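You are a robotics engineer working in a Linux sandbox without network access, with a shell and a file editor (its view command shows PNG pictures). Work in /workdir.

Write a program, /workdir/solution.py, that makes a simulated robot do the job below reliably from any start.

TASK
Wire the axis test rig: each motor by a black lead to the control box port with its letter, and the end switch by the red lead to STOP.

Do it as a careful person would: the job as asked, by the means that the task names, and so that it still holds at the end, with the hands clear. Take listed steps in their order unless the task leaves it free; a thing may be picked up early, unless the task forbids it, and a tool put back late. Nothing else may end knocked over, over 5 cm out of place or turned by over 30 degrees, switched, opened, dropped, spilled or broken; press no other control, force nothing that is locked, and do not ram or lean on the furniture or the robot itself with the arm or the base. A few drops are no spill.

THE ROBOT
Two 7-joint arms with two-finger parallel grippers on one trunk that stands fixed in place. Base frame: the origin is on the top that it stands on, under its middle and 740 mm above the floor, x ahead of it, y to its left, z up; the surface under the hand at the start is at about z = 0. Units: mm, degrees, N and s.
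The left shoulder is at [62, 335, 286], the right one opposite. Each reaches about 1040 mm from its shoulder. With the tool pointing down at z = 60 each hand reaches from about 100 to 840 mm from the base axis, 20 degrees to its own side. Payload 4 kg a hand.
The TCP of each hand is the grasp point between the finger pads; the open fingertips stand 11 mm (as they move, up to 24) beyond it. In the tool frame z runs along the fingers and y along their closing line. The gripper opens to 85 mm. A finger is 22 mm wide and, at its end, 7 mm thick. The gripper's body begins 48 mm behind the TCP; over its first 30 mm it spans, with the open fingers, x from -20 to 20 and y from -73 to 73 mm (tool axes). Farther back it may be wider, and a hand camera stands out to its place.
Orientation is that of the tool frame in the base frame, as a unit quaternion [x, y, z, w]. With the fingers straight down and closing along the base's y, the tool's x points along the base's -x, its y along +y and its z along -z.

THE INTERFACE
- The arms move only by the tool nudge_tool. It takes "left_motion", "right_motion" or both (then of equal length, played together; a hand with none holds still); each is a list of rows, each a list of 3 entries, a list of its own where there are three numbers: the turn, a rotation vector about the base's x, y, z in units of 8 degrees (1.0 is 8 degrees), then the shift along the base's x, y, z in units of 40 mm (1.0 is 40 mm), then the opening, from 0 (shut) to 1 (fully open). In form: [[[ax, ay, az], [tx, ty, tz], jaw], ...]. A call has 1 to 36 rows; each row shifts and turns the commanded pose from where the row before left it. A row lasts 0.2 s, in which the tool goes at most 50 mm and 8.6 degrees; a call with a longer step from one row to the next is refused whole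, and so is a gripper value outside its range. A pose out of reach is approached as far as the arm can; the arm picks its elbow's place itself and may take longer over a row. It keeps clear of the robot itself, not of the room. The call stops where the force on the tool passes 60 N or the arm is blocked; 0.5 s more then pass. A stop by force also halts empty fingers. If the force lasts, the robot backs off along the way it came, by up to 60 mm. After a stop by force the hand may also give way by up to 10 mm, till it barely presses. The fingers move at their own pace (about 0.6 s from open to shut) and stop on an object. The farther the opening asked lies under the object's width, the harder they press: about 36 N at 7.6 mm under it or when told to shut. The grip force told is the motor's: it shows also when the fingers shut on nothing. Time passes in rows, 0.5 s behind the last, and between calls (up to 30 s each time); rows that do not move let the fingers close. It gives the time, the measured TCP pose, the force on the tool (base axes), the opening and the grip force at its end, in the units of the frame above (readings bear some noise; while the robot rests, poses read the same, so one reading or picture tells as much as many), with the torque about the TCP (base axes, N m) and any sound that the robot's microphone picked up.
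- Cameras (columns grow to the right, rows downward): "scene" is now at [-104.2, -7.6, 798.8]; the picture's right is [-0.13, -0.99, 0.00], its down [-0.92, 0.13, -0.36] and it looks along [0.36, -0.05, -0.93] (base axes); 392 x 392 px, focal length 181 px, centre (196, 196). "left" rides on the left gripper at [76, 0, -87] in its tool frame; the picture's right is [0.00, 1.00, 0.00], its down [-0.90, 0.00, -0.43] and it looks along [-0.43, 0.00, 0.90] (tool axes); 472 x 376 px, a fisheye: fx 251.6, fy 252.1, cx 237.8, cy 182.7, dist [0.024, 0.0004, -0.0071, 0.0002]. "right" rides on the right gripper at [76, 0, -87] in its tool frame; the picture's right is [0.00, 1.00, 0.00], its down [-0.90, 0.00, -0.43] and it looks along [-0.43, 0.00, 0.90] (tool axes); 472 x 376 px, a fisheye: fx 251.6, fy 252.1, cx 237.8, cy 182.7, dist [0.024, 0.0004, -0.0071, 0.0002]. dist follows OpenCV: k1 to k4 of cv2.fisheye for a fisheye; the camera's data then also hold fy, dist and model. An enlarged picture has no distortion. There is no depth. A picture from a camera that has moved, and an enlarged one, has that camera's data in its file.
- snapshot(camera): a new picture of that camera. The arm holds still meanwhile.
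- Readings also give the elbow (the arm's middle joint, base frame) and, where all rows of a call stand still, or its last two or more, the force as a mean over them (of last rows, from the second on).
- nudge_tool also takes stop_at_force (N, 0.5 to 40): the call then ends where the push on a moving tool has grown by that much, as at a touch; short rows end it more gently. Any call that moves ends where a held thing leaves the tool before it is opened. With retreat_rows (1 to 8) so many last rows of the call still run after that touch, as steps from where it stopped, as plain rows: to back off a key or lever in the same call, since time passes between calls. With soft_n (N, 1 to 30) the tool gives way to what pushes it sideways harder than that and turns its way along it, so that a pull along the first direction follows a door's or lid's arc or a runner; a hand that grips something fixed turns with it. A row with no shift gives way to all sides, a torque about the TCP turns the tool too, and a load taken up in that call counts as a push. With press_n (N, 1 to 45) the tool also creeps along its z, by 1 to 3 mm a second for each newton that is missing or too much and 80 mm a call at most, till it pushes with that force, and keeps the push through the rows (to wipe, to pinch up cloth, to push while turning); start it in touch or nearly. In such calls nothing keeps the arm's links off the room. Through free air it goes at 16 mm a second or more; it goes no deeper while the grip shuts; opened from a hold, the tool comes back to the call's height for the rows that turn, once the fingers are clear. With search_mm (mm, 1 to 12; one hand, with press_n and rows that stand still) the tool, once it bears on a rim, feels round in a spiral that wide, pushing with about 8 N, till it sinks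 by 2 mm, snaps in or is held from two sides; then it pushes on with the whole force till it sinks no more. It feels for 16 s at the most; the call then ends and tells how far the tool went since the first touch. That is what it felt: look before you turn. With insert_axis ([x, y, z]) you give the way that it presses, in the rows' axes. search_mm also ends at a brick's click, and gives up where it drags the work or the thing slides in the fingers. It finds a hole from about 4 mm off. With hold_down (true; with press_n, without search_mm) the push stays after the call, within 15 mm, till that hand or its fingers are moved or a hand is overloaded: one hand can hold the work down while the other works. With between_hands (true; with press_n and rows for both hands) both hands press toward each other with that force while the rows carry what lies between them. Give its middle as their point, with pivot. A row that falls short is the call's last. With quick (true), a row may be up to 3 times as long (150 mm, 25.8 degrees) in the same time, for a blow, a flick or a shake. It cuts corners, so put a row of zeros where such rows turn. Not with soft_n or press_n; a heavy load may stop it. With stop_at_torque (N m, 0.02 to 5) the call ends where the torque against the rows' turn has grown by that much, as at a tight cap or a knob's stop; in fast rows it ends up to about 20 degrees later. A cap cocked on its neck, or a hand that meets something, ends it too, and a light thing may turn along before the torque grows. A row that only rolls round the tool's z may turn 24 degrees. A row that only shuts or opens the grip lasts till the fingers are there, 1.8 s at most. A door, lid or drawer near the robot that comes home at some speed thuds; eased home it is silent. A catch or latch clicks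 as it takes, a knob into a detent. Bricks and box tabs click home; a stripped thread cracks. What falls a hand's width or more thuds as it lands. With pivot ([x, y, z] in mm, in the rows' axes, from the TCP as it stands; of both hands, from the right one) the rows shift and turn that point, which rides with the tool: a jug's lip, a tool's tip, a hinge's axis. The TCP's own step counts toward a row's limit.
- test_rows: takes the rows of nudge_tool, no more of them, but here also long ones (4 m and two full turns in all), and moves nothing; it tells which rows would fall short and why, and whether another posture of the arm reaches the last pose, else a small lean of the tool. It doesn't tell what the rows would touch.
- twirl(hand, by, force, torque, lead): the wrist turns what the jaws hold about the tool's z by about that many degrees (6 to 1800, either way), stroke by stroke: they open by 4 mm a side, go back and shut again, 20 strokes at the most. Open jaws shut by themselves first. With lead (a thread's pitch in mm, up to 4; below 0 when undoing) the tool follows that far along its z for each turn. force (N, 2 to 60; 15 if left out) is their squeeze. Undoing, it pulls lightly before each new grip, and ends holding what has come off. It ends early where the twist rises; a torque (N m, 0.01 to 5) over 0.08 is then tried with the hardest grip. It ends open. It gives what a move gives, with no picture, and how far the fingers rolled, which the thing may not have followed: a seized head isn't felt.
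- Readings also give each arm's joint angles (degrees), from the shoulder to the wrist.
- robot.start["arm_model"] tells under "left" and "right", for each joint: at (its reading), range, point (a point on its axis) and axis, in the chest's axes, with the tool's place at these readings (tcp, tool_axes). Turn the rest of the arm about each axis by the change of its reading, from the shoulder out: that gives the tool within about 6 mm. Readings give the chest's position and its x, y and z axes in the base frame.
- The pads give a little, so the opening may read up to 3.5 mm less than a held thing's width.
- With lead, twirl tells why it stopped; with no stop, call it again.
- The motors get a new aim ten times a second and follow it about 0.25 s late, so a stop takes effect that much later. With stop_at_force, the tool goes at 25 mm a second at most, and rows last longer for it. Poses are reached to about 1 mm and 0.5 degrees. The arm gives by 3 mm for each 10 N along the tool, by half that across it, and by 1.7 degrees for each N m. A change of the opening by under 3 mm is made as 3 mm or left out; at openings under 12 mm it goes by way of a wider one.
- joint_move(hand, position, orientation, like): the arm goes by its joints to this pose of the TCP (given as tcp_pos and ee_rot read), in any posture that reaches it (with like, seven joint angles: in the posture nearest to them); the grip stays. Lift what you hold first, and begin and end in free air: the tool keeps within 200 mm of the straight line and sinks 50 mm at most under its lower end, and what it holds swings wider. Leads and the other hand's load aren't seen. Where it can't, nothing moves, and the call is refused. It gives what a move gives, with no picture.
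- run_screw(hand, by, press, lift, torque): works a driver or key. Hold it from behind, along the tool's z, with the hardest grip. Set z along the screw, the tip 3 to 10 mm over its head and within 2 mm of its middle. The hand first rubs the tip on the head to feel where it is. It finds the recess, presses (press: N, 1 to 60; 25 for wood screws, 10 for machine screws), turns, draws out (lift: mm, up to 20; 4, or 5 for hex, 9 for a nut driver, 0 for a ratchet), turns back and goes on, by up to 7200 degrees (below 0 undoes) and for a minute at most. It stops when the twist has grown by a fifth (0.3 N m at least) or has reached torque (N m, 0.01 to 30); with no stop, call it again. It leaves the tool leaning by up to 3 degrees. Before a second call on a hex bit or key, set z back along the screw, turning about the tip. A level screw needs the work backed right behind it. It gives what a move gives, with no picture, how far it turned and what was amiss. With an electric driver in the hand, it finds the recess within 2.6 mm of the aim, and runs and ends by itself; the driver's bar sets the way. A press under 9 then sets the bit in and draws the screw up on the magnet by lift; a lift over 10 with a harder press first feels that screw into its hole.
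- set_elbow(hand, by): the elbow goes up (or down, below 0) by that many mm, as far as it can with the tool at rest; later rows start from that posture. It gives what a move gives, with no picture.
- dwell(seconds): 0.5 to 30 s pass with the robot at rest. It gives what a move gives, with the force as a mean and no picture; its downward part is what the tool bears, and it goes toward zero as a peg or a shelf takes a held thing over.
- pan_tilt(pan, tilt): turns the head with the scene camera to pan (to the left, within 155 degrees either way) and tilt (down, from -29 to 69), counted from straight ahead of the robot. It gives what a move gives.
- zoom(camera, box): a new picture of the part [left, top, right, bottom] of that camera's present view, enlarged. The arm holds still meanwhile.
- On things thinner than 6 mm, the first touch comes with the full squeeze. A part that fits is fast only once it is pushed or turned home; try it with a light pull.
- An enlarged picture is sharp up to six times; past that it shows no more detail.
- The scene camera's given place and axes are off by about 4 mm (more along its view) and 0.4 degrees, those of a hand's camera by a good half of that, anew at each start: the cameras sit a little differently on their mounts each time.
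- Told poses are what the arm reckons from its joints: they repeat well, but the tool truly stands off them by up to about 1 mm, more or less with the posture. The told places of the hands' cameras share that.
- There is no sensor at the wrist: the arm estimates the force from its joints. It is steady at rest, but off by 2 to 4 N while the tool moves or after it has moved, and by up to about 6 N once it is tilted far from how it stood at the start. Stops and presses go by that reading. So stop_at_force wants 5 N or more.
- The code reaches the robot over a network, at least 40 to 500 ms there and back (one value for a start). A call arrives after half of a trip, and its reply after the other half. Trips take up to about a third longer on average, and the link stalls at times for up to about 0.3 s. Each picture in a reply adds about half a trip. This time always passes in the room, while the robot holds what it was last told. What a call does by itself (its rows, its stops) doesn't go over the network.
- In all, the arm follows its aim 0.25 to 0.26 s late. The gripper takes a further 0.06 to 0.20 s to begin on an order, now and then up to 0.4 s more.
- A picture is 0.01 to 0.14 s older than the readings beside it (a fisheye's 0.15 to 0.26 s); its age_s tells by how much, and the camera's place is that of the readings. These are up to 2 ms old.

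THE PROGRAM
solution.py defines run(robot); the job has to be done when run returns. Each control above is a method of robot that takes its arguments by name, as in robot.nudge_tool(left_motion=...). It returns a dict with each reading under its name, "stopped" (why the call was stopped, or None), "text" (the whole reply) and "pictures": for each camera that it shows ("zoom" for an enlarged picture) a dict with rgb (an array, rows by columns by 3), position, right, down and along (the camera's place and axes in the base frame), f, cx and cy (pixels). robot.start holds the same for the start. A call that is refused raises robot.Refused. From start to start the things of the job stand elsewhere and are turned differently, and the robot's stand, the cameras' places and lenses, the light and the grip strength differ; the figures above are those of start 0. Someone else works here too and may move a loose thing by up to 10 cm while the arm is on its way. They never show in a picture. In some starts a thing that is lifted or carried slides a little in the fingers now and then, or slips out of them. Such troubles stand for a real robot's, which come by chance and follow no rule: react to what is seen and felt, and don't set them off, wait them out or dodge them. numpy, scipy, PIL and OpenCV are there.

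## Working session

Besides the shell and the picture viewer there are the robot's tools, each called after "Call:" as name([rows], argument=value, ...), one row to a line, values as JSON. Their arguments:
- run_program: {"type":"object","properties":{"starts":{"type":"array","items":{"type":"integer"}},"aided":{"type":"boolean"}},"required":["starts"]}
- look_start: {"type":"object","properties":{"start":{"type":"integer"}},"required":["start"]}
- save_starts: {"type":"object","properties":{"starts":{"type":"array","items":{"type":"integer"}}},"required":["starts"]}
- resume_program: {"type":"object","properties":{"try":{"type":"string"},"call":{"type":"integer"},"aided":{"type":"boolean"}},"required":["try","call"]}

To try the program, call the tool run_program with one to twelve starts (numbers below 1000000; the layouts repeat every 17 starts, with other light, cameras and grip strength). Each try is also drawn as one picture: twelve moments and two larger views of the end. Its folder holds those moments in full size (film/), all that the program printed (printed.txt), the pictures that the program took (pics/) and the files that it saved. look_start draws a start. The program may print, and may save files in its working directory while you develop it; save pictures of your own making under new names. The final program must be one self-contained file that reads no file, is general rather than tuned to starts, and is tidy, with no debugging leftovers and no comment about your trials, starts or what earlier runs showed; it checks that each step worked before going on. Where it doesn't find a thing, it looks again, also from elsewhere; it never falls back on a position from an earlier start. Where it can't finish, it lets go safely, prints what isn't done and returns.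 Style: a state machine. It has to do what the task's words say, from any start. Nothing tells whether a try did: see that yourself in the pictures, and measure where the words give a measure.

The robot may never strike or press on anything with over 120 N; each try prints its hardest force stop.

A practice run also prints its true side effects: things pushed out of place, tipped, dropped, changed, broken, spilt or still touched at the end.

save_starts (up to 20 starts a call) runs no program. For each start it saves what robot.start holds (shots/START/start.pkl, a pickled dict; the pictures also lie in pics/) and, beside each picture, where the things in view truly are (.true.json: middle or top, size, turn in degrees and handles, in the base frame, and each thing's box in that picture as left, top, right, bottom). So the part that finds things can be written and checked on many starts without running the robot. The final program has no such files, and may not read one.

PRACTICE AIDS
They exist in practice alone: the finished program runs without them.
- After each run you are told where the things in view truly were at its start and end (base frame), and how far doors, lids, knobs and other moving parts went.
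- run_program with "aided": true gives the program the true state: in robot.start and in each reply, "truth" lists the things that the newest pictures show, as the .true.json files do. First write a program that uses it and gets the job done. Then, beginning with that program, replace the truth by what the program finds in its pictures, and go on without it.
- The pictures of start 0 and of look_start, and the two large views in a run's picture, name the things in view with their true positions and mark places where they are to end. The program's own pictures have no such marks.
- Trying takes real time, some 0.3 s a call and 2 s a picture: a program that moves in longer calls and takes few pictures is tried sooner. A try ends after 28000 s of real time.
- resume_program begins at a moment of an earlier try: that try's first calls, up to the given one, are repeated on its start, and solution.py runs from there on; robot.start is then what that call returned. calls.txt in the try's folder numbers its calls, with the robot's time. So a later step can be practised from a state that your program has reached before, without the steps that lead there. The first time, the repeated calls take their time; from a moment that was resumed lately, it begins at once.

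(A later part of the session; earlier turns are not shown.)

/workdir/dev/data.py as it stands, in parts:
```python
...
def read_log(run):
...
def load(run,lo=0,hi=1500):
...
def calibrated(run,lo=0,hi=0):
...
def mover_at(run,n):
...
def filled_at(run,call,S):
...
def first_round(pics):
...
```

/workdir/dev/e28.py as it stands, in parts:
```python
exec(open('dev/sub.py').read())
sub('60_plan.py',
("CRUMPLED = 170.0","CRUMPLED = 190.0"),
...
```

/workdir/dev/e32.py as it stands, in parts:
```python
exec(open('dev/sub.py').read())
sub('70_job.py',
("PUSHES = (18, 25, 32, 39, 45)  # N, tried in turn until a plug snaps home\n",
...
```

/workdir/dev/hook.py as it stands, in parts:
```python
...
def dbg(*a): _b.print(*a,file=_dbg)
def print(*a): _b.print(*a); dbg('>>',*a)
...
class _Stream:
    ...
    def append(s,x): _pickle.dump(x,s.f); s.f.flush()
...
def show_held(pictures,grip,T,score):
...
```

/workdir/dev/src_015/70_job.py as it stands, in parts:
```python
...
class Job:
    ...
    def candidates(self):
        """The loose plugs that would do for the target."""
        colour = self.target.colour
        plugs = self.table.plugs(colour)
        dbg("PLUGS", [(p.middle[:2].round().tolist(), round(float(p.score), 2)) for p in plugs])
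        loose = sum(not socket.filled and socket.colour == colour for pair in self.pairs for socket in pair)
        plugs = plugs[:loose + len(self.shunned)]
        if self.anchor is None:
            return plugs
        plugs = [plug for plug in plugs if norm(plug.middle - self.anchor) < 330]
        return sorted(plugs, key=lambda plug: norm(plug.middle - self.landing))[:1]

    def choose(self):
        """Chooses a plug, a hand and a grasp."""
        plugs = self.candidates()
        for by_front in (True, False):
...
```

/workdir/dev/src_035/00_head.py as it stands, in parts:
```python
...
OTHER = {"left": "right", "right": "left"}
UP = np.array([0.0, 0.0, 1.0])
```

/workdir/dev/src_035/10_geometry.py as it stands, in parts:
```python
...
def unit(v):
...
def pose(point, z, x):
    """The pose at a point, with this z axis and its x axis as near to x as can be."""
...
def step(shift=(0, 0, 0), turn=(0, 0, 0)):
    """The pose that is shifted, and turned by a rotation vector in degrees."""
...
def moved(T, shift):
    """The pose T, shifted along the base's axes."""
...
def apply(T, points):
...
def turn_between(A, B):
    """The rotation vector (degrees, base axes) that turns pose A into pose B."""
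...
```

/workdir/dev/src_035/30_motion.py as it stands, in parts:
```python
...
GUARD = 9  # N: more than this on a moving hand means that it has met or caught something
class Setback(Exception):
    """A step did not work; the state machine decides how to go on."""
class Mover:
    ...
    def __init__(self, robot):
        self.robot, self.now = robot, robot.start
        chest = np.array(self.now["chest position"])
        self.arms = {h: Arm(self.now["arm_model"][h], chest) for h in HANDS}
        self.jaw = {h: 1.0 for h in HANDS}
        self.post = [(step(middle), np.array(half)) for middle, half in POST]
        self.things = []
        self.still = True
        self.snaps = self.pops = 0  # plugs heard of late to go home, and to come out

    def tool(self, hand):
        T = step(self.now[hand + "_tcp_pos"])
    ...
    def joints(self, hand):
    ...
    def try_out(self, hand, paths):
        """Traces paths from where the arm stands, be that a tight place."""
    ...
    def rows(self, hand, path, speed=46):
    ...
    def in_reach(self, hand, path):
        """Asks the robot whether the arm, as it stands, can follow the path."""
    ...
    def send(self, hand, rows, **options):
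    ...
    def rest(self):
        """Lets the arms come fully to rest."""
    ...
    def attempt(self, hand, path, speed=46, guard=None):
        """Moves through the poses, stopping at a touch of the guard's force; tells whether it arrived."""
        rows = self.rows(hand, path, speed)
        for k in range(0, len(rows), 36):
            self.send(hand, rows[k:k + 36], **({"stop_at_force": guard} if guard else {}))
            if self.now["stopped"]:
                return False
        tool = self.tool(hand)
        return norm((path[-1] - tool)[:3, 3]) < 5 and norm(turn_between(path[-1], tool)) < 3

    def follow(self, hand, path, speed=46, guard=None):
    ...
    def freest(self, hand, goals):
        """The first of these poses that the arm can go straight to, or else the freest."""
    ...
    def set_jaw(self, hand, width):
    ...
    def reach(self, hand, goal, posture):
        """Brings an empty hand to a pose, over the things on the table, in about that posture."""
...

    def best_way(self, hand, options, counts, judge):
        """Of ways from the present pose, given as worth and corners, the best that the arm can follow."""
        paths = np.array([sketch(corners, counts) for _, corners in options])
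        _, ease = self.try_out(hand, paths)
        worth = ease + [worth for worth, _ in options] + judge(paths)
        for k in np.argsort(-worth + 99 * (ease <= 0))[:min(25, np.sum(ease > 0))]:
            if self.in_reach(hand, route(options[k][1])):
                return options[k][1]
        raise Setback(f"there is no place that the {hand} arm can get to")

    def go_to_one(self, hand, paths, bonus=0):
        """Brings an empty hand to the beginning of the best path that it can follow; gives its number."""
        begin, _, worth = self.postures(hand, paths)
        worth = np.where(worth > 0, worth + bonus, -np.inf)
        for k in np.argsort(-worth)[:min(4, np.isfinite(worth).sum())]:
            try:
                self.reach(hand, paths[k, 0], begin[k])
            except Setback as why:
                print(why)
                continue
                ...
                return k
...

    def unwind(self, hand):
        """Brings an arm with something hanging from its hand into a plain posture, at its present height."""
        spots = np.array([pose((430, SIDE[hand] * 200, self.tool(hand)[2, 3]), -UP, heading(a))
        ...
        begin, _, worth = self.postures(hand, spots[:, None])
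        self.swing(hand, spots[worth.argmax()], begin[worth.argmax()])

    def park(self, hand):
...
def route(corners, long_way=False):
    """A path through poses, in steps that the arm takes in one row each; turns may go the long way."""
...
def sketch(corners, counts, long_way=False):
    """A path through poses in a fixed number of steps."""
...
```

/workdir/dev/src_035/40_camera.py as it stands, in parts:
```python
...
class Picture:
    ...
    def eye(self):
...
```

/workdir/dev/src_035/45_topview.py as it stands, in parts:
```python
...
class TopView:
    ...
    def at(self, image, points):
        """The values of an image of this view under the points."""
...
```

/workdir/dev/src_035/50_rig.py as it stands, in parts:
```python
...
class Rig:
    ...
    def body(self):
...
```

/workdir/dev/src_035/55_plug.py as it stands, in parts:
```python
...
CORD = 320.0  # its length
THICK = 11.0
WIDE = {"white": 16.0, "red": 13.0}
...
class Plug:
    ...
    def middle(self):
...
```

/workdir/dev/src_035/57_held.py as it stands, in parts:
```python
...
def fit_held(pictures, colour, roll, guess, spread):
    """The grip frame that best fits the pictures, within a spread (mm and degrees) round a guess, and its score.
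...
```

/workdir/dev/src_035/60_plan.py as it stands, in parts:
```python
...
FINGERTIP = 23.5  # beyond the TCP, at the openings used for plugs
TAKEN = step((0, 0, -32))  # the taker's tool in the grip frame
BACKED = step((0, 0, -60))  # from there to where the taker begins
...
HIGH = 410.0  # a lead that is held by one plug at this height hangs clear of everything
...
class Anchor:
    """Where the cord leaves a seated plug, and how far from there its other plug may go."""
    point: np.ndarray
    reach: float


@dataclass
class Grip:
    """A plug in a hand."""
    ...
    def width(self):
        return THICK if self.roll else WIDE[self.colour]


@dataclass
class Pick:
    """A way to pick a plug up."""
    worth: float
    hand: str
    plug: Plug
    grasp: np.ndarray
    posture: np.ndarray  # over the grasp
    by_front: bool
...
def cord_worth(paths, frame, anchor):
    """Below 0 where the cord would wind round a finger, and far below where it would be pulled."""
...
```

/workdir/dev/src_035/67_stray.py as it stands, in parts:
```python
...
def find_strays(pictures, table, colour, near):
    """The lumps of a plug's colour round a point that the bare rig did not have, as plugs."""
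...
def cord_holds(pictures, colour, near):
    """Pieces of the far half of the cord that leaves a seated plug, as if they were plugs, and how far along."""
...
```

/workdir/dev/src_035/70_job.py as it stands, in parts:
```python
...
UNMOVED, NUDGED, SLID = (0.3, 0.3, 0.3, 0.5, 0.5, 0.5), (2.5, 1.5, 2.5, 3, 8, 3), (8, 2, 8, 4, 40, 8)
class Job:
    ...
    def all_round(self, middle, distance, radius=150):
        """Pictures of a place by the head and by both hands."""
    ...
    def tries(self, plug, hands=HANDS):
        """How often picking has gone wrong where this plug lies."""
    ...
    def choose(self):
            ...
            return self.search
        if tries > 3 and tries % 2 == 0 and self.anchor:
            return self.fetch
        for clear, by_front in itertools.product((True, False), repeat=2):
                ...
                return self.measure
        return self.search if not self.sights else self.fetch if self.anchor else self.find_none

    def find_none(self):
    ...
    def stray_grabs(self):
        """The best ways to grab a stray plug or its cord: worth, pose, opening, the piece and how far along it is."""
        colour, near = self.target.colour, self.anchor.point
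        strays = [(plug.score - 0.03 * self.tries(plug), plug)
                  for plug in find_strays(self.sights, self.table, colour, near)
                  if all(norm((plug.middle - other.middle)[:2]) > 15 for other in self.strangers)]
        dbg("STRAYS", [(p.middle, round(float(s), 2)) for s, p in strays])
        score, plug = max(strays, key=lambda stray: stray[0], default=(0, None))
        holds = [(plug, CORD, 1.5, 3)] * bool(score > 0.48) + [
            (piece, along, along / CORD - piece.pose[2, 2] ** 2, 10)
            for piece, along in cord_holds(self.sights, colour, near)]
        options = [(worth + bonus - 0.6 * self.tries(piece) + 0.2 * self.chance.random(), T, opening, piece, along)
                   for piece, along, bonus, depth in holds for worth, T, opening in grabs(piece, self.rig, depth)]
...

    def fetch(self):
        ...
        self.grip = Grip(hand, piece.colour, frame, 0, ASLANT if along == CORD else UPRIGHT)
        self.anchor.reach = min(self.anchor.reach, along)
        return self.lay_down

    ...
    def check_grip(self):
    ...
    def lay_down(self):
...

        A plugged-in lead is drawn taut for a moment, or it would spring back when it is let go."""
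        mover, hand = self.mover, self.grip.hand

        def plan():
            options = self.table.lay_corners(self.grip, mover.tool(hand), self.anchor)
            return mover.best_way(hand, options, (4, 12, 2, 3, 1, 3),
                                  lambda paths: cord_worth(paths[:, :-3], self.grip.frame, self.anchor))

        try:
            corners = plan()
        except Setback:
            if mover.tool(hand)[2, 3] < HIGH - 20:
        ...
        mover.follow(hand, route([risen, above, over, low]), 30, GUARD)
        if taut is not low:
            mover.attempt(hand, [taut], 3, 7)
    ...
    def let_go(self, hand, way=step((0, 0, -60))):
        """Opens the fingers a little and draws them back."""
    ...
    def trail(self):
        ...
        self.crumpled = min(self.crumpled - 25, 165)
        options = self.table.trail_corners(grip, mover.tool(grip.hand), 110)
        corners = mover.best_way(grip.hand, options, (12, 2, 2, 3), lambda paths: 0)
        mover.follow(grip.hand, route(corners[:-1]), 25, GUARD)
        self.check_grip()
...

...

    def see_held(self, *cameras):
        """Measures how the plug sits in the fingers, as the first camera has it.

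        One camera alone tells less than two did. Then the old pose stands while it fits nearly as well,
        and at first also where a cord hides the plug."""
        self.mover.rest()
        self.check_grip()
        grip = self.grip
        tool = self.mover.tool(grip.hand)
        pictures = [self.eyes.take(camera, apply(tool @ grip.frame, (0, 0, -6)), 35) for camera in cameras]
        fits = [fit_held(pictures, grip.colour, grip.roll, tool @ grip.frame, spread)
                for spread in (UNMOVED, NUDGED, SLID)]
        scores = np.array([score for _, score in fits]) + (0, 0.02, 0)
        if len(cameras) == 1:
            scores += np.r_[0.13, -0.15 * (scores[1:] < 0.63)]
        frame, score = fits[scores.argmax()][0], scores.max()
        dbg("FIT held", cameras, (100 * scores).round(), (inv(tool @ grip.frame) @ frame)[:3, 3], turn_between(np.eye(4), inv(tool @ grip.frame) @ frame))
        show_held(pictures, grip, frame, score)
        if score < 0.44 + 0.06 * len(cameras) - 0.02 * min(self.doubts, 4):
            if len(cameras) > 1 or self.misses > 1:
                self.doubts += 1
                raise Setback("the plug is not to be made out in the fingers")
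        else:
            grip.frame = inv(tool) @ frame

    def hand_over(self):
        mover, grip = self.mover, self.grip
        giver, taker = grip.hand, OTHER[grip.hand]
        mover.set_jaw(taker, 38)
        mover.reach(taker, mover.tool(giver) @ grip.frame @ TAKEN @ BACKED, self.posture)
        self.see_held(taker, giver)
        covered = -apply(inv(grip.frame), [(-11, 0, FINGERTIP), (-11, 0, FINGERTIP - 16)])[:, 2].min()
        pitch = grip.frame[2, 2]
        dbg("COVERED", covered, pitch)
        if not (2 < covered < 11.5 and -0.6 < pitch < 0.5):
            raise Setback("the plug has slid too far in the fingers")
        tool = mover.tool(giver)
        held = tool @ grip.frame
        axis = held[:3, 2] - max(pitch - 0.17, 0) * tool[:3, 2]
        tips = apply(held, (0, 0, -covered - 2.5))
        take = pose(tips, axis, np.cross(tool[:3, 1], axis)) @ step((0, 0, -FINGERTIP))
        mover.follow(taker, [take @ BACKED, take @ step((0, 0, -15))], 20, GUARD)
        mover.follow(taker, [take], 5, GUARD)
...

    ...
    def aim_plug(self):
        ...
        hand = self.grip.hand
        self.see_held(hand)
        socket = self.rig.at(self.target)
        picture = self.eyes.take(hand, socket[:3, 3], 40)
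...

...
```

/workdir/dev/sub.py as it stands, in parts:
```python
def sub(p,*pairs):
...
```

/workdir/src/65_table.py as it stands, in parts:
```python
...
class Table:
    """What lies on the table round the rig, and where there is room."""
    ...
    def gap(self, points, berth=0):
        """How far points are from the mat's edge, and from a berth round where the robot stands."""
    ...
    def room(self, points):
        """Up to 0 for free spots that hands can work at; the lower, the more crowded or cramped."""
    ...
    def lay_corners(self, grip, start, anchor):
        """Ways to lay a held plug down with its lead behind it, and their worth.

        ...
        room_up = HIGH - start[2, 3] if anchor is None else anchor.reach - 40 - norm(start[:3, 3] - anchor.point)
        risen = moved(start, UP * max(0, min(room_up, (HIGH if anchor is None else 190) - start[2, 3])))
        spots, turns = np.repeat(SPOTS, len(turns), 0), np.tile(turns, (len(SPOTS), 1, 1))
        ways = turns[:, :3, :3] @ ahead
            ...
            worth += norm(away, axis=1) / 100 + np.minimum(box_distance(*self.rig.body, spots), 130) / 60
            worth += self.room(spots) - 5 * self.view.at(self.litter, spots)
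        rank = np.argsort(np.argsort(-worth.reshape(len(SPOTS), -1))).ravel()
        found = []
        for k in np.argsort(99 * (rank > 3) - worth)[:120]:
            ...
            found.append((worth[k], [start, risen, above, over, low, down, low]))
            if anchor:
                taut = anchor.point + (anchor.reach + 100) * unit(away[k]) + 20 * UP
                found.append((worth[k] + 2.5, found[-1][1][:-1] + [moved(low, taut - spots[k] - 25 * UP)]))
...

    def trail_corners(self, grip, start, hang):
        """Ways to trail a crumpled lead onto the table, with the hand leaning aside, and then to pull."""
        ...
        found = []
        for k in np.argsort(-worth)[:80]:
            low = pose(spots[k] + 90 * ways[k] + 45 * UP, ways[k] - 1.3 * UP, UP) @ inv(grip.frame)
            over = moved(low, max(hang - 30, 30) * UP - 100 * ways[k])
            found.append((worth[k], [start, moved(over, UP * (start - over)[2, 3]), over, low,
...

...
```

```bash
cd /workdir; cat dev/data.py; cat dev/sub.py; cat dev/mkstate.py
```

```text
import pickle, glob, time, sys
exec(''.join(open(f).read() for f in sorted(glob.glob('/workdir/src/*.py'))))
np.set_printoptions(precision=2,suppress=True,linewidth=200)
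class FakeMover(Mover):
    def __init__(s, now): s.now=now
    def balls(s,h): return FakeMover.arms[h].balls(s.joints(h))
def stream(path):
    with open(path,'rb') as f:
        while True:
            try: yield pickle.load(f)
            except (EOFError,pickle.UnpicklingError): return
def read_log(run):
    it=stream(f'/workdir/runs/{run}/log.pkl'); first=next(it)
    return first if isinstance(first,tuple) else (first,list(it))
def read_fits(run):
    xs=list(stream(f'/workdir/runs/{run}/fits.pkl'))
    return xs[0] if xs and isinstance(xs[0],list) else xs
def load(run,lo=0,hi=1500):
    start,log=read_log(run)
    fixes={c:np.eye(4) for c in('scene','left','right')}
    pics=[]; now=start
    FakeMover.arms={h:Arm(start['arm_model'][h],np.array(start['chest position'])) for h in HANDS}
    for n,(name,k,r) in enumerate(log,1):
        if isinstance(r,str): continue
        if 'left_tcp_pos' in r: now=r
        if name=='zoom' and (n<60 or lo<=n<=hi):
            m=FakeMover(now); p=Picture(k['camera'],r['pictures']['zoom'],fixes,m); p.raw=r['pictures']['zoom']
            p.n=n; p.truth=r.get('truth'); p.m=m; p.box=k['box']
            pics.append(p)
    return start,pics,fixes
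def save(path,img,sc=1):
    img=np.clip(img,0,255).astype(np.uint8)
    if img.ndim==3: img=img[...,::-1]
    cv2.imwrite(path,cv2.resize(img,None,fx=sc,fy=sc,interpolation=cv2.INTER_CUBIC) if sc!=1 else img)
def tile(ims,cols):
    ims=[i if i.ndim==3 else np.dstack([i]*3) for i in ims]
    H=max(i.shape[0] for i in ims)+2; W=max(i.shape[1] for i in ims)+2
    M=np.zeros(((len(ims)+cols-1)//cols*H,cols*W,3),np.float32)
    for k,i in enumerate(ims): M[k//cols*H:k//cols*H+i.shape[0],k%cols*W:k%cols*W+i.shape[1]]=i
    return M
def overlay(p,plug,sc=1):
    im=np.clip(p.rgb,0,255).astype(np.uint8).copy()
    pts,n=outline(p,plug.pose,plug.colour)
    for u in p.project(pts): cv2.circle(im,tuple(np.round(u*16).astype(int)),20,(0,255,0),-1,cv2.LINE_AA,4)
    a=p.project(apply(plug.pose,[[0,0,-29],[0,0,8]]))
    for u in a: cv2.circle(im,tuple(np.round(u*16).astype(int)),40,(0,120,255),-1,cv2.LINE_AA,4)
    c=p.project(plug.middle); r=int(p.f*26/norm(plug.middle-p.eye))
    im=cv2.resize(cv2.getRectSubPix(im,(2*r,2*r),tuple(map(float,c))),(int(200*sc),)*2,interpolation=cv2.INTER_AREA)
    cv2.putText(im,f'{p.n} {plug.score:.2f}',(2,12),0,.45,(255,255,0),1)
    return im
def load_fits(run,name='fit_held'):
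    out=[]
    for nm,n,ps,args,res,truth in read_fits(run):
        if nm!=name: continue
        pics=[]
        for d in ps:
            p=Picture.__new__(Picture); p.camera=d['camera']; p.fixes={p.camera:np.eye(4)}; p.rgb=d['rgb'].astype(np.float32); p.told=d['pose']; p.f=d['f']; p.middle=d['middle']; p.fingers=d['fingers']; p.n=n; pics.append(p)
        out.append((n,pics,args,Plug(*res),truth))
    return out
def true_plug(truth,plug):
    c=apply(plug.pose,(0,0,-10.5)); ts=[t for t in truth if t['name'].endswith('plug')]
    return min(ts,key=lambda t:norm(t['centre']-c)) if ts else None
def wire(p,colour,roll,T,size=270,label=''):
    c=p.project(apply(T,(0,0,-9))); r=p.f*19/norm(apply(T,(0,0,-9))-p.eye); s=size/2/r
    M=np.array([[s,0,size/2-s*c[0]],[0,s,size/2-s*c[1]]])
    im=cv2.warpAffine((np.sqrt(np.clip(p.rgb,0,255)/255)*255).astype(np.uint8),M,(size,size),flags=cv2.INTER_CUBIC)
    sh=HeldShape(colour,roll); spots,along,out,radius,weight,side=sh.lines
    eye=apply(inv(T),p.eye); normal=unit(np.cross(along,spots-eye))
    points=spots+radius*normal*np.clip((normal*out).sum(-1,keepdims=True),-1,1)
    points[...,2:]+=0.5*(norm(out,axis=1,keepdims=True)==1)*np.sign(eye[...,2:]-spots[:,2:])
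    hid=np.any([hidden_by(*so,eye,spots+(radius+.15)*out) for so in sh.solids],axis=0)
    for u in p.project(apply(T,points[~hid])): cv2.circle(im,tuple(np.round((M@np.r_[u,1])*16).astype(int)),18,(0,255,0),-1,cv2.LINE_AA,4)
    cv2.putText(im,label,(2,12),0,.45,(255,255,0),1)
    return im
def calibrated(run,lo=0,hi=0):
    start,pics,fixes=load(run,lo,hi)
    T,k=find_box(pics[:6]); rig=Rig(T,k); P=[pics[6]]
    for p in pics[7:]:
        if p.camera=='scene': break
        P.append(p)
    ok=rig.calibrate(P,fixes,18) and rig.find_parts(P) and rig.calibrate(P,fixes,4)
    return start,pics,fixes,rig,ok
class _R:
    class Refused(Exception): pass
    def __init__(s,start): s.start=start
    def test_rows(s,**k): return {'text':'every row is in reach'}
def mover_at(run,n):
    start,log=read_log(run)
    m=Mover(_R(start)); m.now=[start,*[r for name,k,r in log[:n] if not isinstance(r,str) and 'left_tcp_pos' in r]][-1]
    truth=[start.get('truth'),*[r['truth'] for name,k,r in log[:n] if not isinstance(r,str) and 'truth' in r]][-1]
    return m,truth
def filled_at(run,call,S):
    import re
    n=0; spot=None; filled=[False]*len(S)
    for l in open(f'/workdir/runs/{run}/debug.txt'):
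        m=re.match(r'  #(\d+)',l)
        if m: n=int(m.group(1))
        if n>call: break
        if l.startswith('TARGET'): spot=np.array(l.split('[')[1].split(']')[0].split(),float)
        if l.startswith('STATE release'): filled[int(np.argmin([norm(s.spot-spot) for s in S]))]=True
    return filled
def slim(p): return {k:(v.astype(np.uint8) if k=='rgb' else v) for k,v in vars(p).items() if k in('camera','rgb','told','f','middle','balls','fingers','n')}
def first_round(pics):
    P0=[pics[6]]
    for p in pics[7:]:
        if p.camera=='scene': break
        P0.append(p)
    return P0
def sub(p,*pairs):
    p='/workdir/src/'+p; s=open(p).read()
    for a,b in pairs:
        if isinstance(a,tuple):
            assert s.count(a[0])==1,(p,a,s.count(a[0]))
            i=s.index(a[0]); j=s.index(a[1],i) if a[1] else len(s); s=s[:i]+b+s[j:]
        else:
            assert s.count(a)==1,(p,a,s.count(a)); s=s.replace(a,b)
    open(p,'w').write(s)
# mkstate.py run n : the job's knowledge at call n, for a probe
exec(open('/workdir/dev/data.py').read())
run,n=sys.argv[1],int(sys.argv[2])
start,pics,fixes,rig,ok=calibrated(run)
P0=first_round(pics); pairs=rig.pairs(P0); S=rig.ports+rig.parts
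filled=filled_at(run,n,S); m,_=mover_at(run,n)
print(filled,m.now['time'])
pickle.dump(dict(pose=rig.pose,sockets=[(s.colour,s.spot,f) for s,f in zip(S,filled)],pairs=[(S.index(a),S.index(b)) for a,b in pairs],fixes=fixes,
  bare=[slim(p) for p in P0]),open('/workdir/dev/state.pkl','wb'))
```

```bash
cd /workdir; cat > dev/t48.py <<'E'
exec(open('/workdir/dev/data.py').read())
for run,n,hand in (('036_start136',89,'left'),('036_start120',232,'right'),('036_start121',659,'left'),('036_start128',91,'right'),('036_start145',627,'left')):
    start,pics,fixes,rig,ok=calibrated(run,n-40,n)
    S=[p for p in pics if p.camera=='scene' and n-40<=p.n<=n-12][-6:]
    m,_=mover_at(run,n); m.things=[rig.body]; t=Table(S,rig,m)
    frame=inv(step((8,0,-19.5)))@inv(pose((0,0,-3),(-1,0,0),(0,0,1)))
    g=Grip(hand,'white',frame,0,None); t0=time.time()
    o=t.trail_corners(g,m.tool(hand),110)
    paths=np.array([sketch(c,(12,2,2,3)) for _,c in o]); _,ease=m.try_out(hand,paths)
    e=[m.try_out(hand,paths[:,:k])[1] for k in (4,13,15,17)]
    print(run,hand,len(o),[(x>0).sum() for x in e],(ease>0).sum(),round(time.time()-t0,1), np.degrees(m.joints(hand)).round())
    W=np.array([w for w,_ in o]); P=np.array([(c[3]@frame)[:3,3] for _,c in o]); print('   ',W.max().round(2),W.min().round(2),P.min(0).round(),P.max(0).round(), (W[ease>0].max().round(2), P[ease>0][W[ease>0].argmax()].round()) if (ease>0).any() else None)
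E
python dev/t48.py; sed -i 's/for k in np.argsort(-worth)\[:80\]:/for k in np.argsort(-worth)[:400]:/' src/65_table.py; python dev/t48.py
```

```text
036_start136 left 80 [np.int64(80), np.int64(53), np.int64(2), np.int64(0)] 0 0.3 [[ -16.   75. -150.  119.   70.   81.  149.]]
    -0.53 -2.0 [132. 115.  45.] [491. 210.  45.] None
036_start120 right 80 [np.int64(56), np.int64(18), np.int64(4), np.int64(0)] 0 0.2 [[ 40.  -6. -26.  96.  13.  69. 141.]]
    -0.64 -2.48 [ 162. -150.   45.] [521. 411.  45.] None
036_start121 left 80 [np.int64(40), np.int64(13), np.int64(0), np.int64(0)] 0 0.2 [[ 47.  -1. -18.  88.  10.  78. 145.]]
    -0.18 -1.33 [159.  55.  45.] [491. 205.  45.] None
036_start128 right 80 [np.int64(80), np.int64(29), np.int64(28), np.int64(2)] 0 0.3 [[  -3.   63. -124.  108.   79.   62.  148.]]
    -0.28 -2.12 [191. -90.  45.] [521. 111.  45.] None
036_start145 left 80 [np.int64(80), np.int64(68), np.int64(52), np.int64(45)] 37 0.3 [[ -1.  27.  -4.  93. -74.  78. -63.]]
    -0.18 -1.76 [159.  25.  45.] [521. 219.  45.] (np.float64(-0.18), array([460., 150.,  45.]))
036_start136 left 400 [np.int64(400), np.int64(249), np.int64(36), np.int64(10)] 0 1.0 [[ -16.   75. -150.  119.   70.   81.  149.]]
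    -0.53 -5.03 [ 102. -381.   45.] [548. 279.  45.] None
036_start120 right 400 [np.int64(259), np.int64(75), np.int64(15), np.int64(0)] 0 0.7 [[ 40.  -6. -26.  96.  13.  69. 141.]]
    -0.64 -4.97 [ 102. -210.   45.] [578. 411.  45.] None
036_start121 left 400 [np.int64(178), np.int64(60), np.int64(0), np.int64(0)] 0 0.6 [[ 47.  -1. -18.  88.  10.  78. 145.]]
    -0.18 -4.35 [ 102. -381.   45.] [551. 279.  45.] None
036_start128 right 400 [np.int64(400), np.int64(204), np.int64(167), np.int64(21)] 4 0.9 [[  -3.   63. -124.  108.   79.   62.  148.]]
    -0.28 -4.69 [ 132. -510.   45.] [548. 171.  45.] (np.float64(-2.8), array([489.,  95.,  45.]))
036_start145 left 400 [np.int64(400), np.int64(326), np.int64(250), np.int64(209)] 149 1.1 [[ -1.  27.  -4.  93. -74.  78. -63.]]
    -0.18 -4.79 [ 102. -381.   45.] [548. 300.  45.] (np.float64(-0.18), array([460., 150.,  45.]))
```

```bash
cd /workdir; git status >/dev/null 2>&1; sed -i 's/for k in np.argsort(-worth)\[:400\]:/for k in np.argsort(-worth)[:160]:/' src/65_table.py; python - <<'E'
import glob,re,subprocess
fs=[]
for f in sorted(glob.glob('runs/03[46]_*/debug.txt')):
    n=0;last=''
    for l in open(f):
        if l.startswith('  #'): n=int(l.split()[0][1:])
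        if l.startswith('FIT held'): last=l.strip(); m=n
        if l.startswith('>> hand_over: the plug has slid') or l.startswith('>> hand_over: the plug is not'):
            print(f[5:17],m,l[14:34],last); fs+=sorted(glob.glob(f[:-9]+f'v*_{m}.jpg'))[:2]
subprocess.run(['python','dev/mont.py','dev/a.png','6','1']+fs)
E
```

```text
034_start103 1179 the plug has slid to FIT held ('left', 'right') [47. 75. 79.] [-2.3 -0.7 -1.2] [  0.4 -12.6   2.7]
034_start104 470 the plug is not to b FIT held ('left', 'right') [ 5. 41. 47.] [-6.8 -0.4  1.4] [0.6 4.4 0.5]
034_start104 913 the plug has slid to FIT held ('right', 'left') [37. 67. 65.] [-1.1 -0.6 -0.3] [-0.4 -9.5  0.9]
034_start105 462 the plug is not to b FIT held ('right', 'left') [-3.  7. 57.] [-4.9 -0.1 -4.9] [-2.4 42.5  6.1]
034_start105 599 the plug is not to b FIT held ('right', 'left') [31. 39. 49.] [-7.5 -0.1  2.2] [1.8 6.4 3.1]
034_start111 602 the plug is not to b FIT held ('left', 'right') [51. 58. 60.] [-1.1 -0.4 -2.7] [ 0.3 -9.6 -0.4]
036_start128 885 the plug is not to b FIT held ('right', 'left') [47. 53. 51.] [-0.7  0.2 -0.6] [0.  2.3 0.3]
036_start128 1764 the plug is not to b FIT held ('left', 'right') [43. 53. 51.] [-1.3  0.2 -0.8] [0.4 5.6 0.3]
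036_start128 1996 the plug has slid to FIT held ('left', 'right') [50. 64. 62.] [-1.8  0.3 -0.5] [ 0.5 -7.6 -1.1]
036_start136 967 the plug is not to b FIT held ('left', 'right') [22. 44. 37.] [-1.8 -0.2 -0.6] [ 1.4 -4.6  0.1]
036_start136 1124 the plug has slid to FIT held ('left', 'right') [44. 67. 73.] [-4.5 -0.7 -1.6] [  0.7 -13.9   4.1]
```

View /workdir/dev/a.png

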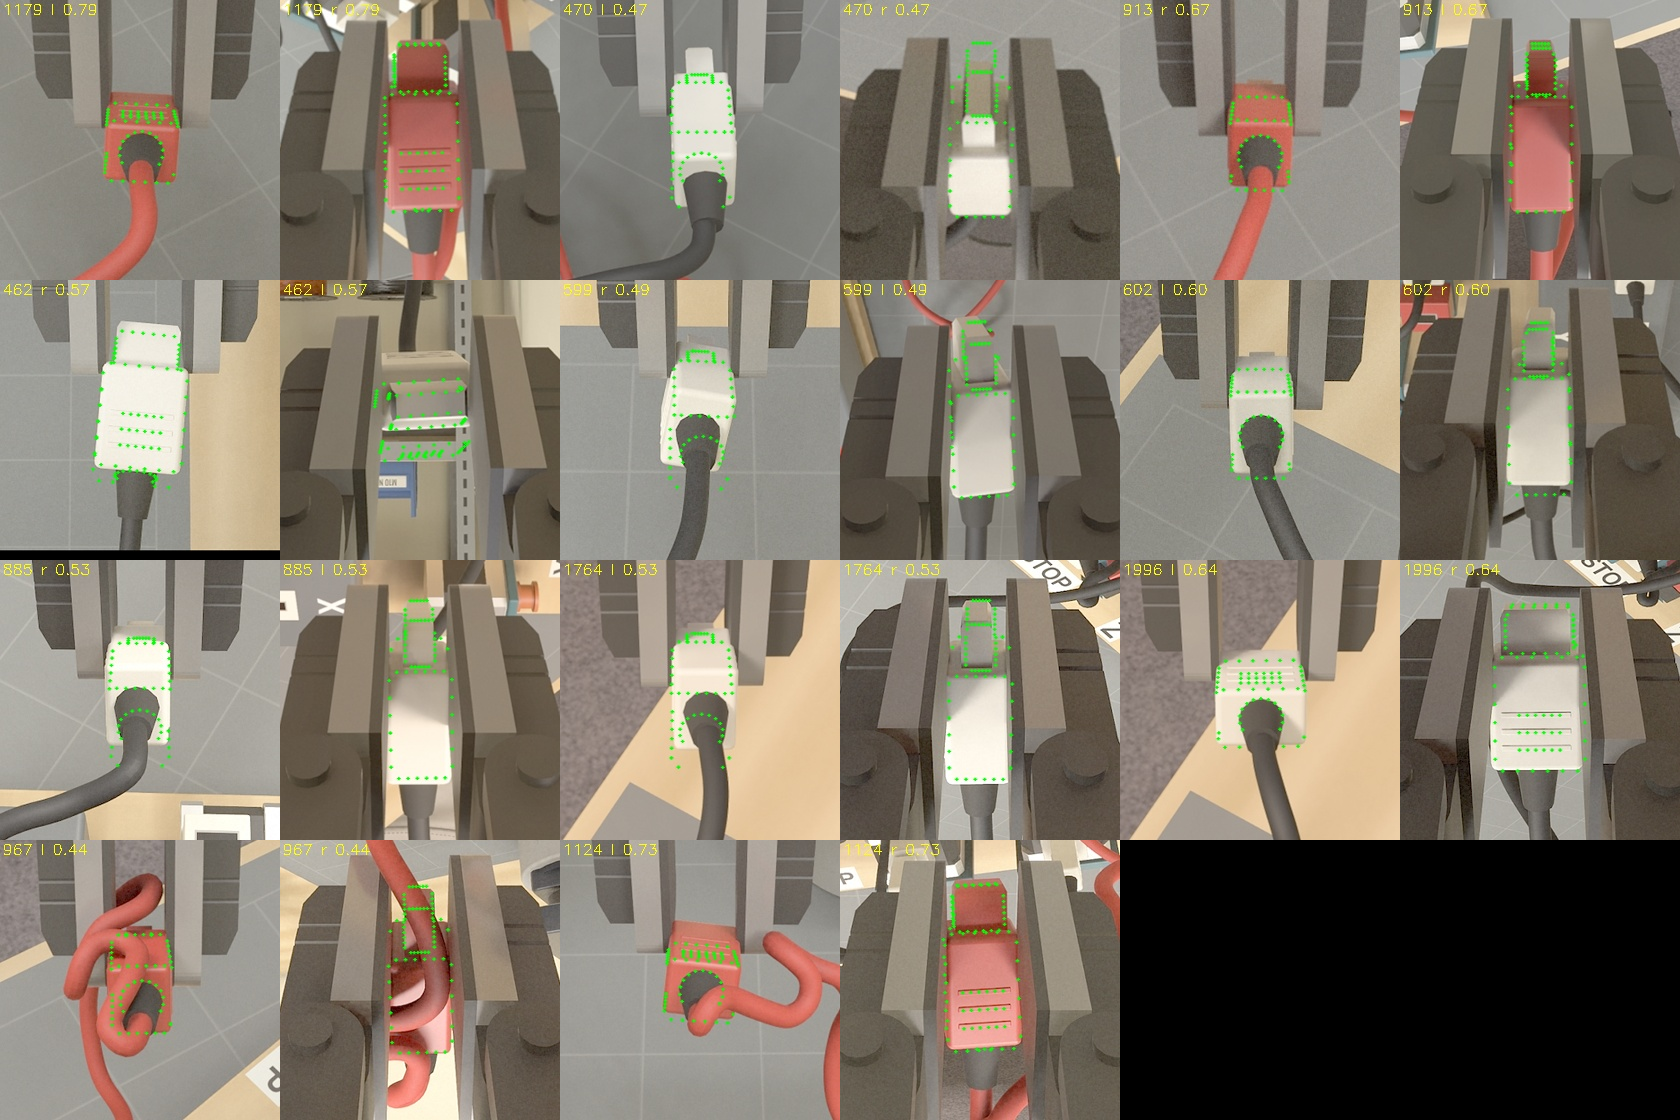

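```bash
cd /workdir; cp -r src dev/src_036; python - <<'E'
exec(open('dev/sub.py').read())
sub('30_motion.py',
("""        self.snaps = self.pops = 0  # plugs heard of late to go home, and to come out
""","""        self.snaps = self.pops = 0  # plugs heard of late to go home, and to come out
        self.halts = {}  # for a hand whose last move was stopped: where, and which way it was going
"""),
("""        rows = self.rows(hand, path, speed)
        for k in range(0, len(rows), 36):
            self.send(hand, rows[k:k + 36], **({"stop_at_force": guard} if guard else {}))
            if self.now["stopped"]:
                return False
""","""        rows, start = self.rows(hand, path, speed), self.tool(hand)
        self.halts.pop(hand, None)
        for k in range(0, len(rows), 36):
            self.send(hand, rows[k:k + 36], **({"stop_at_force": guard} if guard else {}))
            if self.now["stopped"]:
                self.halts[hand] = self.tool(hand)[:3, 3], unit((self.tool(hand) - start)[:3, 3])
                return False
"""),
(("    def best_way(self, hand, options, counts, judge):","    def go_to_one"),
'''    def best_way(self, hand, plan, counts, judge=lambda paths: 0):
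        """Of the ways that a plan gives from the present pose, as worth and corners, the best that the arm can
        follow. If there is none, an arm that is high enough up is first unwound."""
        for unwound in (False, True):
            options = plan(self.tool(hand))
            paths = np.array([sketch(corners, counts) for _, corners in options])
            _, ease = self.try_out(hand, paths)
            worth = ease + [worth for worth, _ in options] + judge(paths)
            for k in np.argsort(-worth + 99 * (ease <= 0))[:min(25, np.sum(ease > 0))]:
                if self.in_reach(hand, route(options[k][1])):
                    return options[k][1]
            if unwound or self.tool(hand)[2, 3] < HIGH - 20:
                raise Setback(f"there is no place that the {hand} arm can get to")
            self.unwind(hand)

'''))
sub('60_plan.py',
("""    point: np.ndarray
    reach: float
""","""    point: np.ndarray
    reach: float
    snags: tuple = ()  # where the cord has held the hand back, each with the way that it was going
"""),
("""        return THICK if self.roll else WIDE[self.colour]
""",'''        return THICK if self.roll else WIDE[self.colour]

    @property
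    def covered(self):
        """How far back from its front face the fingers of a giver cover the plug's body."""
        return -apply(inv(self.frame), [(-11, 0, FINGERTIP), (-11, 0, FINGERTIP - 16)])[:, 2].min()

    @property
    def takable(self):
        return 2 < self.covered < 11.5 and -0.6 < self.frame[2, 2] < 0.5
'''))
sub('65_table.py',
("""        risen = moved(start, UP * max(0, min(room_up, (HIGH if anchor is None else 190) - start[2, 3])))
""","""        height = HIGH if anchor is None else 120 if anchor.snags else 190
        risen = moved(start, UP * max(0, min(room_up, height - start[2, 3])))
"""),
("""            worth += self.room(spots) - 5 * self.view.at(self.litter, spots)
""","""            worth += self.room(spots) - 5 * self.view.at(self.litter, spots)
            worth -= sum(np.maximum((spots - point)[:, :2] @ way[:2] + 15, 0) for point, way in anchor.snags) / 10
"""),
("            if anchor:\n","            if anchor and not anchor.snags:\n"))
sub('70_job.py',
("        if tries > 3 and tries % 2 == 0 and self.anchor:\n","        if tries > 3 and tries % 2 == 0:\n"),
("        return self.search if not self.sights else self.fetch if self.anchor else self.find_none\n","        return self.fetch if self.sights else self.search\n"),
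(("        colour, near = self.target.colour, self.anchor.point\n","        dbg(\"STRAYS\""),
"""        colour = self.target.colour
        if self.anchor:
            near, strangers = self.anchor.point, self.strangers
            cords = cord_holds(self.sights, colour, near)
        else:
            places = [plug.middle for plug in self.loose if self.table.gap(plug.middle[None]) > 0]
            places.append(self.rig.pose[:3, 3])
            near, strangers, cords = places[self.setbacks % len(places)], [], []
            self.sights = self.all_round(near, 330, 250)
        strays = [(plug.score - 0.03 * self.tries(plug), plug)
                  for plug in find_strays(self.sights, self.table, colour, near)
                  if all(norm((plug.middle - other.middle)[:2]) > 15 for other in strangers)]
"""),
("""            (piece, along, along / CORD - piece.pose[2, 2] ** 2, 10)
            for piece, along in cord_holds(self.sights, colour, near)]
""","""            (piece, along, along / CORD - piece.pose[2, 2] ** 2, 10) for piece, along in cords]
"""),
("""        self.anchor.reach = min(self.anchor.reach, along)
""","""        if self.anchor:
            self.anchor.reach = min(self.anchor.reach, along)
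"""),
(("        A plugged-in lead is drawn taut for a moment, or it would spring back when it is let go.","        if taut is not low:"),
'''        A plugged-in lead is drawn taut for a moment, or it would spring back when it is let go.
        But where it has just held the hand back, it is not pulled that way again: that might drag the rig."""
        mover, hand, anchor = self.mover, self.grip.hand, self.anchor
        if anchor and hand in mover.halts:
            anchor.snags += (mover.halts.pop(hand),)
        _, risen, above, over, low, down, taut = mover.best_way(
            hand, lambda tool: self.table.lay_corners(self.grip, tool, anchor), (4, 12, 2, 3, 1, 3),
            lambda paths: cord_worth(paths[:, :-3], self.grip.frame, anchor))
        mover.follow(hand, [risen], 5, 6)
        mover.follow(hand, route([risen, above, over, low]), 30, 7 if anchor and anchor.snags else GUARD)
'''),
("""        options = self.table.trail_corners(grip, mover.tool(grip.hand), 110)
        corners = mover.best_way(grip.hand, options, (12, 2, 2, 3), lambda paths: 0)
""","""        corners = mover.best_way(grip.hand, lambda tool: self.table.trail_corners(grip, tool), (12, 2, 2, 3))
"""),
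(("    def see_held(self, *cameras):","        mover.follow(taker, [take @ BACKED"),
'''    def see_held(self, *cameras):
        """Measures how the plug sits in the fingers, as the first camera has it; tells whether it showed.

        One camera alone is easily misled by a cord, so it may only make a small and clear correction."""
        self.mover.rest()
        self.check_grip()
        grip = self.grip
        tool = self.mover.tool(grip.hand)
        pictures = [self.eyes.take(camera, apply(tool @ grip.frame, (0, 0, -6)), 35) for camera in cameras]
        fits = [fit_held(pictures, grip.colour, grip.roll, tool @ grip.frame, spread)
                for spread in (UNMOVED, NUDGED, SLID)[:len(cameras) + 1]]
        scores = np.array([score for _, score in fits])
        scores += (0, 0.02, 0) if len(cameras) > 1 else (0.13, 0.02 if scores[1] > 0.61 else -0.13)
        frame, score = fits[scores.argmax()][0], scores.max()
        dbg("FIT held", cameras, (100 * scores).round(), (inv(tool @ grip.frame) @ frame)[:3, 3], turn_between(np.eye(4), inv(tool @ grip.frame) @ frame))
        show_held(pictures, grip, frame, score)
        if score < 0.44 + 0.06 * len(cameras) - 0.02 * min(self.doubts, 4):
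            return False
        grip.frame = inv(tool) @ frame
        return True

    def doubt(self):
        self.doubts += 1
        return Setback("the plug is not to be made out in the fingers")

    def hand_over(self):
        """The taker looks at the plug from behind, and if in doubt from higher up; then it grips its rear."""
        mover, grip = self.mover, self.grip
        giver, taker = grip.hand, OTHER[grip.hand]
        expected, held = grip.frame, mover.tool(giver) @ grip.frame
        mover.set_jaw(taker, 38)
        mover.reach(taker, held @ TAKEN @ BACKED, self.posture)
        if not (self.see_held(taker, giver) and grip.takable):
            grip.frame = expected
            higher = [held @ step(turn=(0, -tilt, 0)) @ TAKEN @ BACKED for tilt in (20, 14, 8)]
            mover.follow(taker, [mover.freest(taker, higher)], 20, GUARD)
            if not self.see_held(taker, giver):
                raise self.doubt()
        dbg("COVERED", grip.covered, grip.frame[2, 2])
        if not grip.takable:
            raise Setback("the plug has slid too far in the fingers")
        tool = mover.tool(giver)
        held = tool @ grip.frame
        axis = held[:3, 2] - max(grip.frame[2, 2] - 0.17, 0) * tool[:3, 2]
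        tips = apply(held, (0, 0, -grip.covered - 2.5))
        take = pose(tips, axis, np.cross(tool[:3, 1], axis)) @ step((0, 0, -FINGERTIP))
'''),
("""        self.see_held(taker, giver)
        self.let_go(giver)
""","""        if not self.see_held(taker, giver):
            raise self.doubt()
        self.let_go(giver)
"""),
("""        self.see_held(hand)
""","""        if not self.see_held(hand) and self.misses:
            raise self.doubt()
"""))
sub('65_table.py',
("    def trail_corners(self, grip, start, hang):","    def trail_corners(self, grip, start):"),
("max(hang - 30, 30) * UP - 100 * ways[k]","80 * UP - 100 * ways[k]"))
E
dev/build.sh; cat > dev/t48.py <<'E'
exec(open('/workdir/dev/data.py').read())
for run,n,hand in (('036_start136',89,'left'),('036_start120',232,'right'),('036_start121',659,'left'),('036_start128',91,'right'),('036_start145',627,'left')):
    start,pics,fixes,rig,ok=calibrated(run,n-40,n)
    S=[p for p in pics if p.camera=='scene' and n-40<=p.n<=n-12][-6:]
    m,_=mover_at(run,n); m.things=[rig.body]; t=Table(S,rig,m)
    frame=inv(step((8,0,-19.5)))@inv(pose((0,0,-3),(-1,0,0),(0,0,1)))
    g=Grip(hand,'white',frame,0,None); t0=time.time()
    def swing(h,goal,q):
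        m.now=dict(m.now); m.now[h+'_tcp_pos']=goal[:3,3]; m.now[h+'_ee_rot']=Rotation.from_matrix(goal[:3,:3]).as_quat(); m.now[h+'_joint angles']=np.degrees(q)
    m.swing=swing; m.unwind(hand)
    o=t.trail_corners(g,m.tool(hand))
    paths=np.array([sketch(c,(12,2,2,3)) for _,c in o]); _,ease=m.try_out(hand,paths)
    e=[m.try_out(hand,paths[:,:k])[1] for k in (4,13,15,17)]
    print(run,hand,len(o),[int((x>0).sum()) for x in e],(ease>0).sum(),round(time.time()-t0,1), np.degrees(m.joints(hand)).round(),m.tool(hand)[:3,0])
    W=np.array([w for w,_ in o]); P=np.array([(c[3]@frame)[:3,3] for _,c in o]); print('   ',W.max().round(2),W.min().round(2), (W[ease>0].max().round(2), P[ease>0][W[ease>0].argmax()].round()) if (ease>0).any() else None)
E
python dev/t48.py; grep -n "def oddness" -A8 src/20_arm.py
```

```text
036_start136 left 160 [160, 8, 0, 0] 0 0.3 [[ 14.  11.  -6.  74.   1.  95. 115.]] [-0.71 -0.71  0.  ]
    -0.53 -2.94 None
036_start120 right 160 [160, 21, 8, 0] 0 0.3 [[ 17.  11.  -3.  72.   1.  97. 115.]] [-0.71  0.71  0.  ]
    -0.64 -3.15 None
036_start121 left 160 [160, 5, 0, 0] 0 0.3 [[ 15.  11.  -6.  72.   1.  97. 115.]] [-0.71 -0.71  0.  ]
    -0.18 -2.17 None
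036_start128 right 160 [160, 26, 15, 1] 0 0.3 [[ 15.  11.  -6.  74.   1.  95. 115.]] [-0.71  0.71  0.  ]
    -0.28 -2.81 None
036_start145 left 160 [160, 139, 104, 89] 68 0.5 [[ 19.  11.  -0.  75.   0.  94. -64.]] [0.71 0.71 0.  ]
    -0.18 -2.66 (np.float64(-0.18), array([460., 150.,  45.]))
81:def oddness(q):
82-    """How far postures are from the plain elbow-up one, as a small cost."""
83-    return 0.08 * (np.abs(q[:, [0, 2]]).sum(1) + np.abs(q[:, 1] - 0.7))
```

```bash
cd /workdir; python - <<'E'
exec(open('dev/sub.py').read())
sub('30_motion.py',
("""into a plain posture, at its present height.""","""into a plain posture, its wrist free to roll both ways."""),
("""        self.swing(hand, spots[worth.argmax()], begin[worth.argmax()])
""","""        best = (worth - np.abs(begin[:, 6]) / 2).argmax()
        self.swing(hand, spots[best], begin[best])
"""))
E
python dev/t48.py; python - <<'E'
import pickle
exec(open('/workdir/dev/data.py').read())
s,_=read_log('037_start128') if False else (pickle.load(open('/workdir/runs/036_start128/log.pkl','rb')),0)
print([j['range'] for j in s['arm_model']['left']['joints']] if 'joints' in s['arm_model']['left'] else s['arm_model']['left'].keys())
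E
```

```text
036_start136 left 160 [160, 132, 88, 79] 62 0.5 [[ -2.  13. -29.  73.   6.  95.  20.]] [ 0.71 -0.71  0.  ]
    -0.53 -2.94 (np.float64(-0.89), array([459., 145.,  45.]))
036_start120 right 160 [160, 101, 79, 69] 56 0.5 [[12. 11. -9. 72.  2. 97. 24.]] [0.71 0.71 0.  ]
    -0.64 -3.15 (np.float64(-0.64), array([281., -85.,  45.]))
036_start121 left 160 [160, 134, 88, 78] 58 0.5 [[  6.  12. -17.  71.   3.  97. -23.]] [1. 0. 0.]
    -0.18 -2.17 (np.float64(-0.23), array([429., 175.,  45.]))
036_start128 right 160 [160, 134, 124, 64] 35 0.5 [[ -2.  13. -29.  73.   6.  95.  20.]] [0.71 0.71 0.  ]
    -0.28 -2.81 (np.float64(-0.28), array([491., -25.,  45.]))
036_start145 left 160 [160, 139, 104, 90] 68 0.5 [[ 14.  11.  -6.  75.   1.  94. -20.]] [1. 0. 0.]
    -0.18 -2.66 (np.float64(-0.18), array([460., 150.,  45.]))
dict_keys(['at', 'range', 'point', 'axis', 'slides', 'tcp', 'tool_axes'])
```

```bash
cd /workdir; cat > dev/p_new.py <<'E'
def probe(job,mover,eyes):
    real_choose,real_see,real_carry,real_rel=job.choose,job.see_held,job.carry,job.release
    flags={'fetch':1,'snag':1,'n':0}
    def choose():
        if flags['fetch']:
            flags['fetch']=0; return job.fetch
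        return real_choose()
    def see_held(*c):
        ok=real_see(*c)
        if len(c)==2 and c[0]!=job.grip.hand:
            flags['n']+=1
            return ok and flags['n']%2==0
        return ok
    def carry():
        if job.anchor and flags['snag']:
            flags['snag']=0; h=job.grip.hand; p=mover.tool(h)[:3,3]
            mover.halts[h]=p,unit(p-job.anchor.point); raise Setback('forced snag')
        return real_carry()
    def release():
        real_rel()
        return None if job.anchor else job.survey
    job.choose,job.see_held,job.carry,job.release=choose,see_held,carry,release
    job.run()
E
dev/probe.sh 036_start136 dev/p_new.py; cat > dev/t49.py <<'E'
exec(open('/workdir/dev/data.py').read())
run='036_start145'
start,pics,fixes,rig,ok=calibrated(run,1197,1300); rig.bare=first_round(pics),rig.pose
for s,f in zip(rig.ports+rig.parts,filled_at(run,1200,rig.ports+rig.parts)): s.filled=f
m,_=mover_at(run,1203); m.things=[rig.body]; t=Table([p for p in pics if 1198<=p.n<=1203],rig,m)
P=[p for p in pics if p.n in(1202,1223,1227,1256,1260,1290)]
for near in (np.array([451,-131,8.]),rig.pose[:3,3]):
    S=find_strays(P,t,'white',near); print([(p.middle.round(),p.pose[:3,2],round(p.score,2)) for p in S])
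print(t.gap(np.array([[451,-131,8.]])))
E
python dev/t49.py
```

```text
[(array([ 449., -127.,   23.]), array([-0.89,  0.  ,  0.45]), np.float64(0.73)), (array([441., -85.,   4.]), array([ 0.27,  0.16, -0.95]), np.float64(0.7)), (array([ 337., -274.,   66.]), array([-0.71, -0.71,  0.  ]), np.float64(0.69)), (array([ 327., -223.,   91.]), array([-0.55, -0.32, -0.77]), np.float64(0.54)), (array([ 413., -122.,   76.]), array([-0.27,  0.16, -0.95]), np.float64(0.49)), (array([ 415., -255.,   83.]), array([ 0.17, -0.62, -0.77]), np.float64(0.59))]
[(array([ 451., -128.,   23.]), array([-0.89,  0.  ,  0.45]), np.float64(0.72)), (array([439., -85.,   8.]), array([ 0.16, -0.27, -0.95]), np.float64(0.69)), (array([ 335., -275.,   66.]), array([-0.22, -0.22, -0.95]), np.float64(0.68)), (array([ 364., -260.,   86.]), array([ 0.  ,  0.32, -0.95]), np.float64(0.61)), (array([ 328., -224.,   92.]), array([-0.55, -0.32, -0.77]), np.float64(0.54)), (array([ 413., -256.,   82.]), array([ 0.17, -0.62, -0.77]), np.float64(0.59))]
[0.]
```

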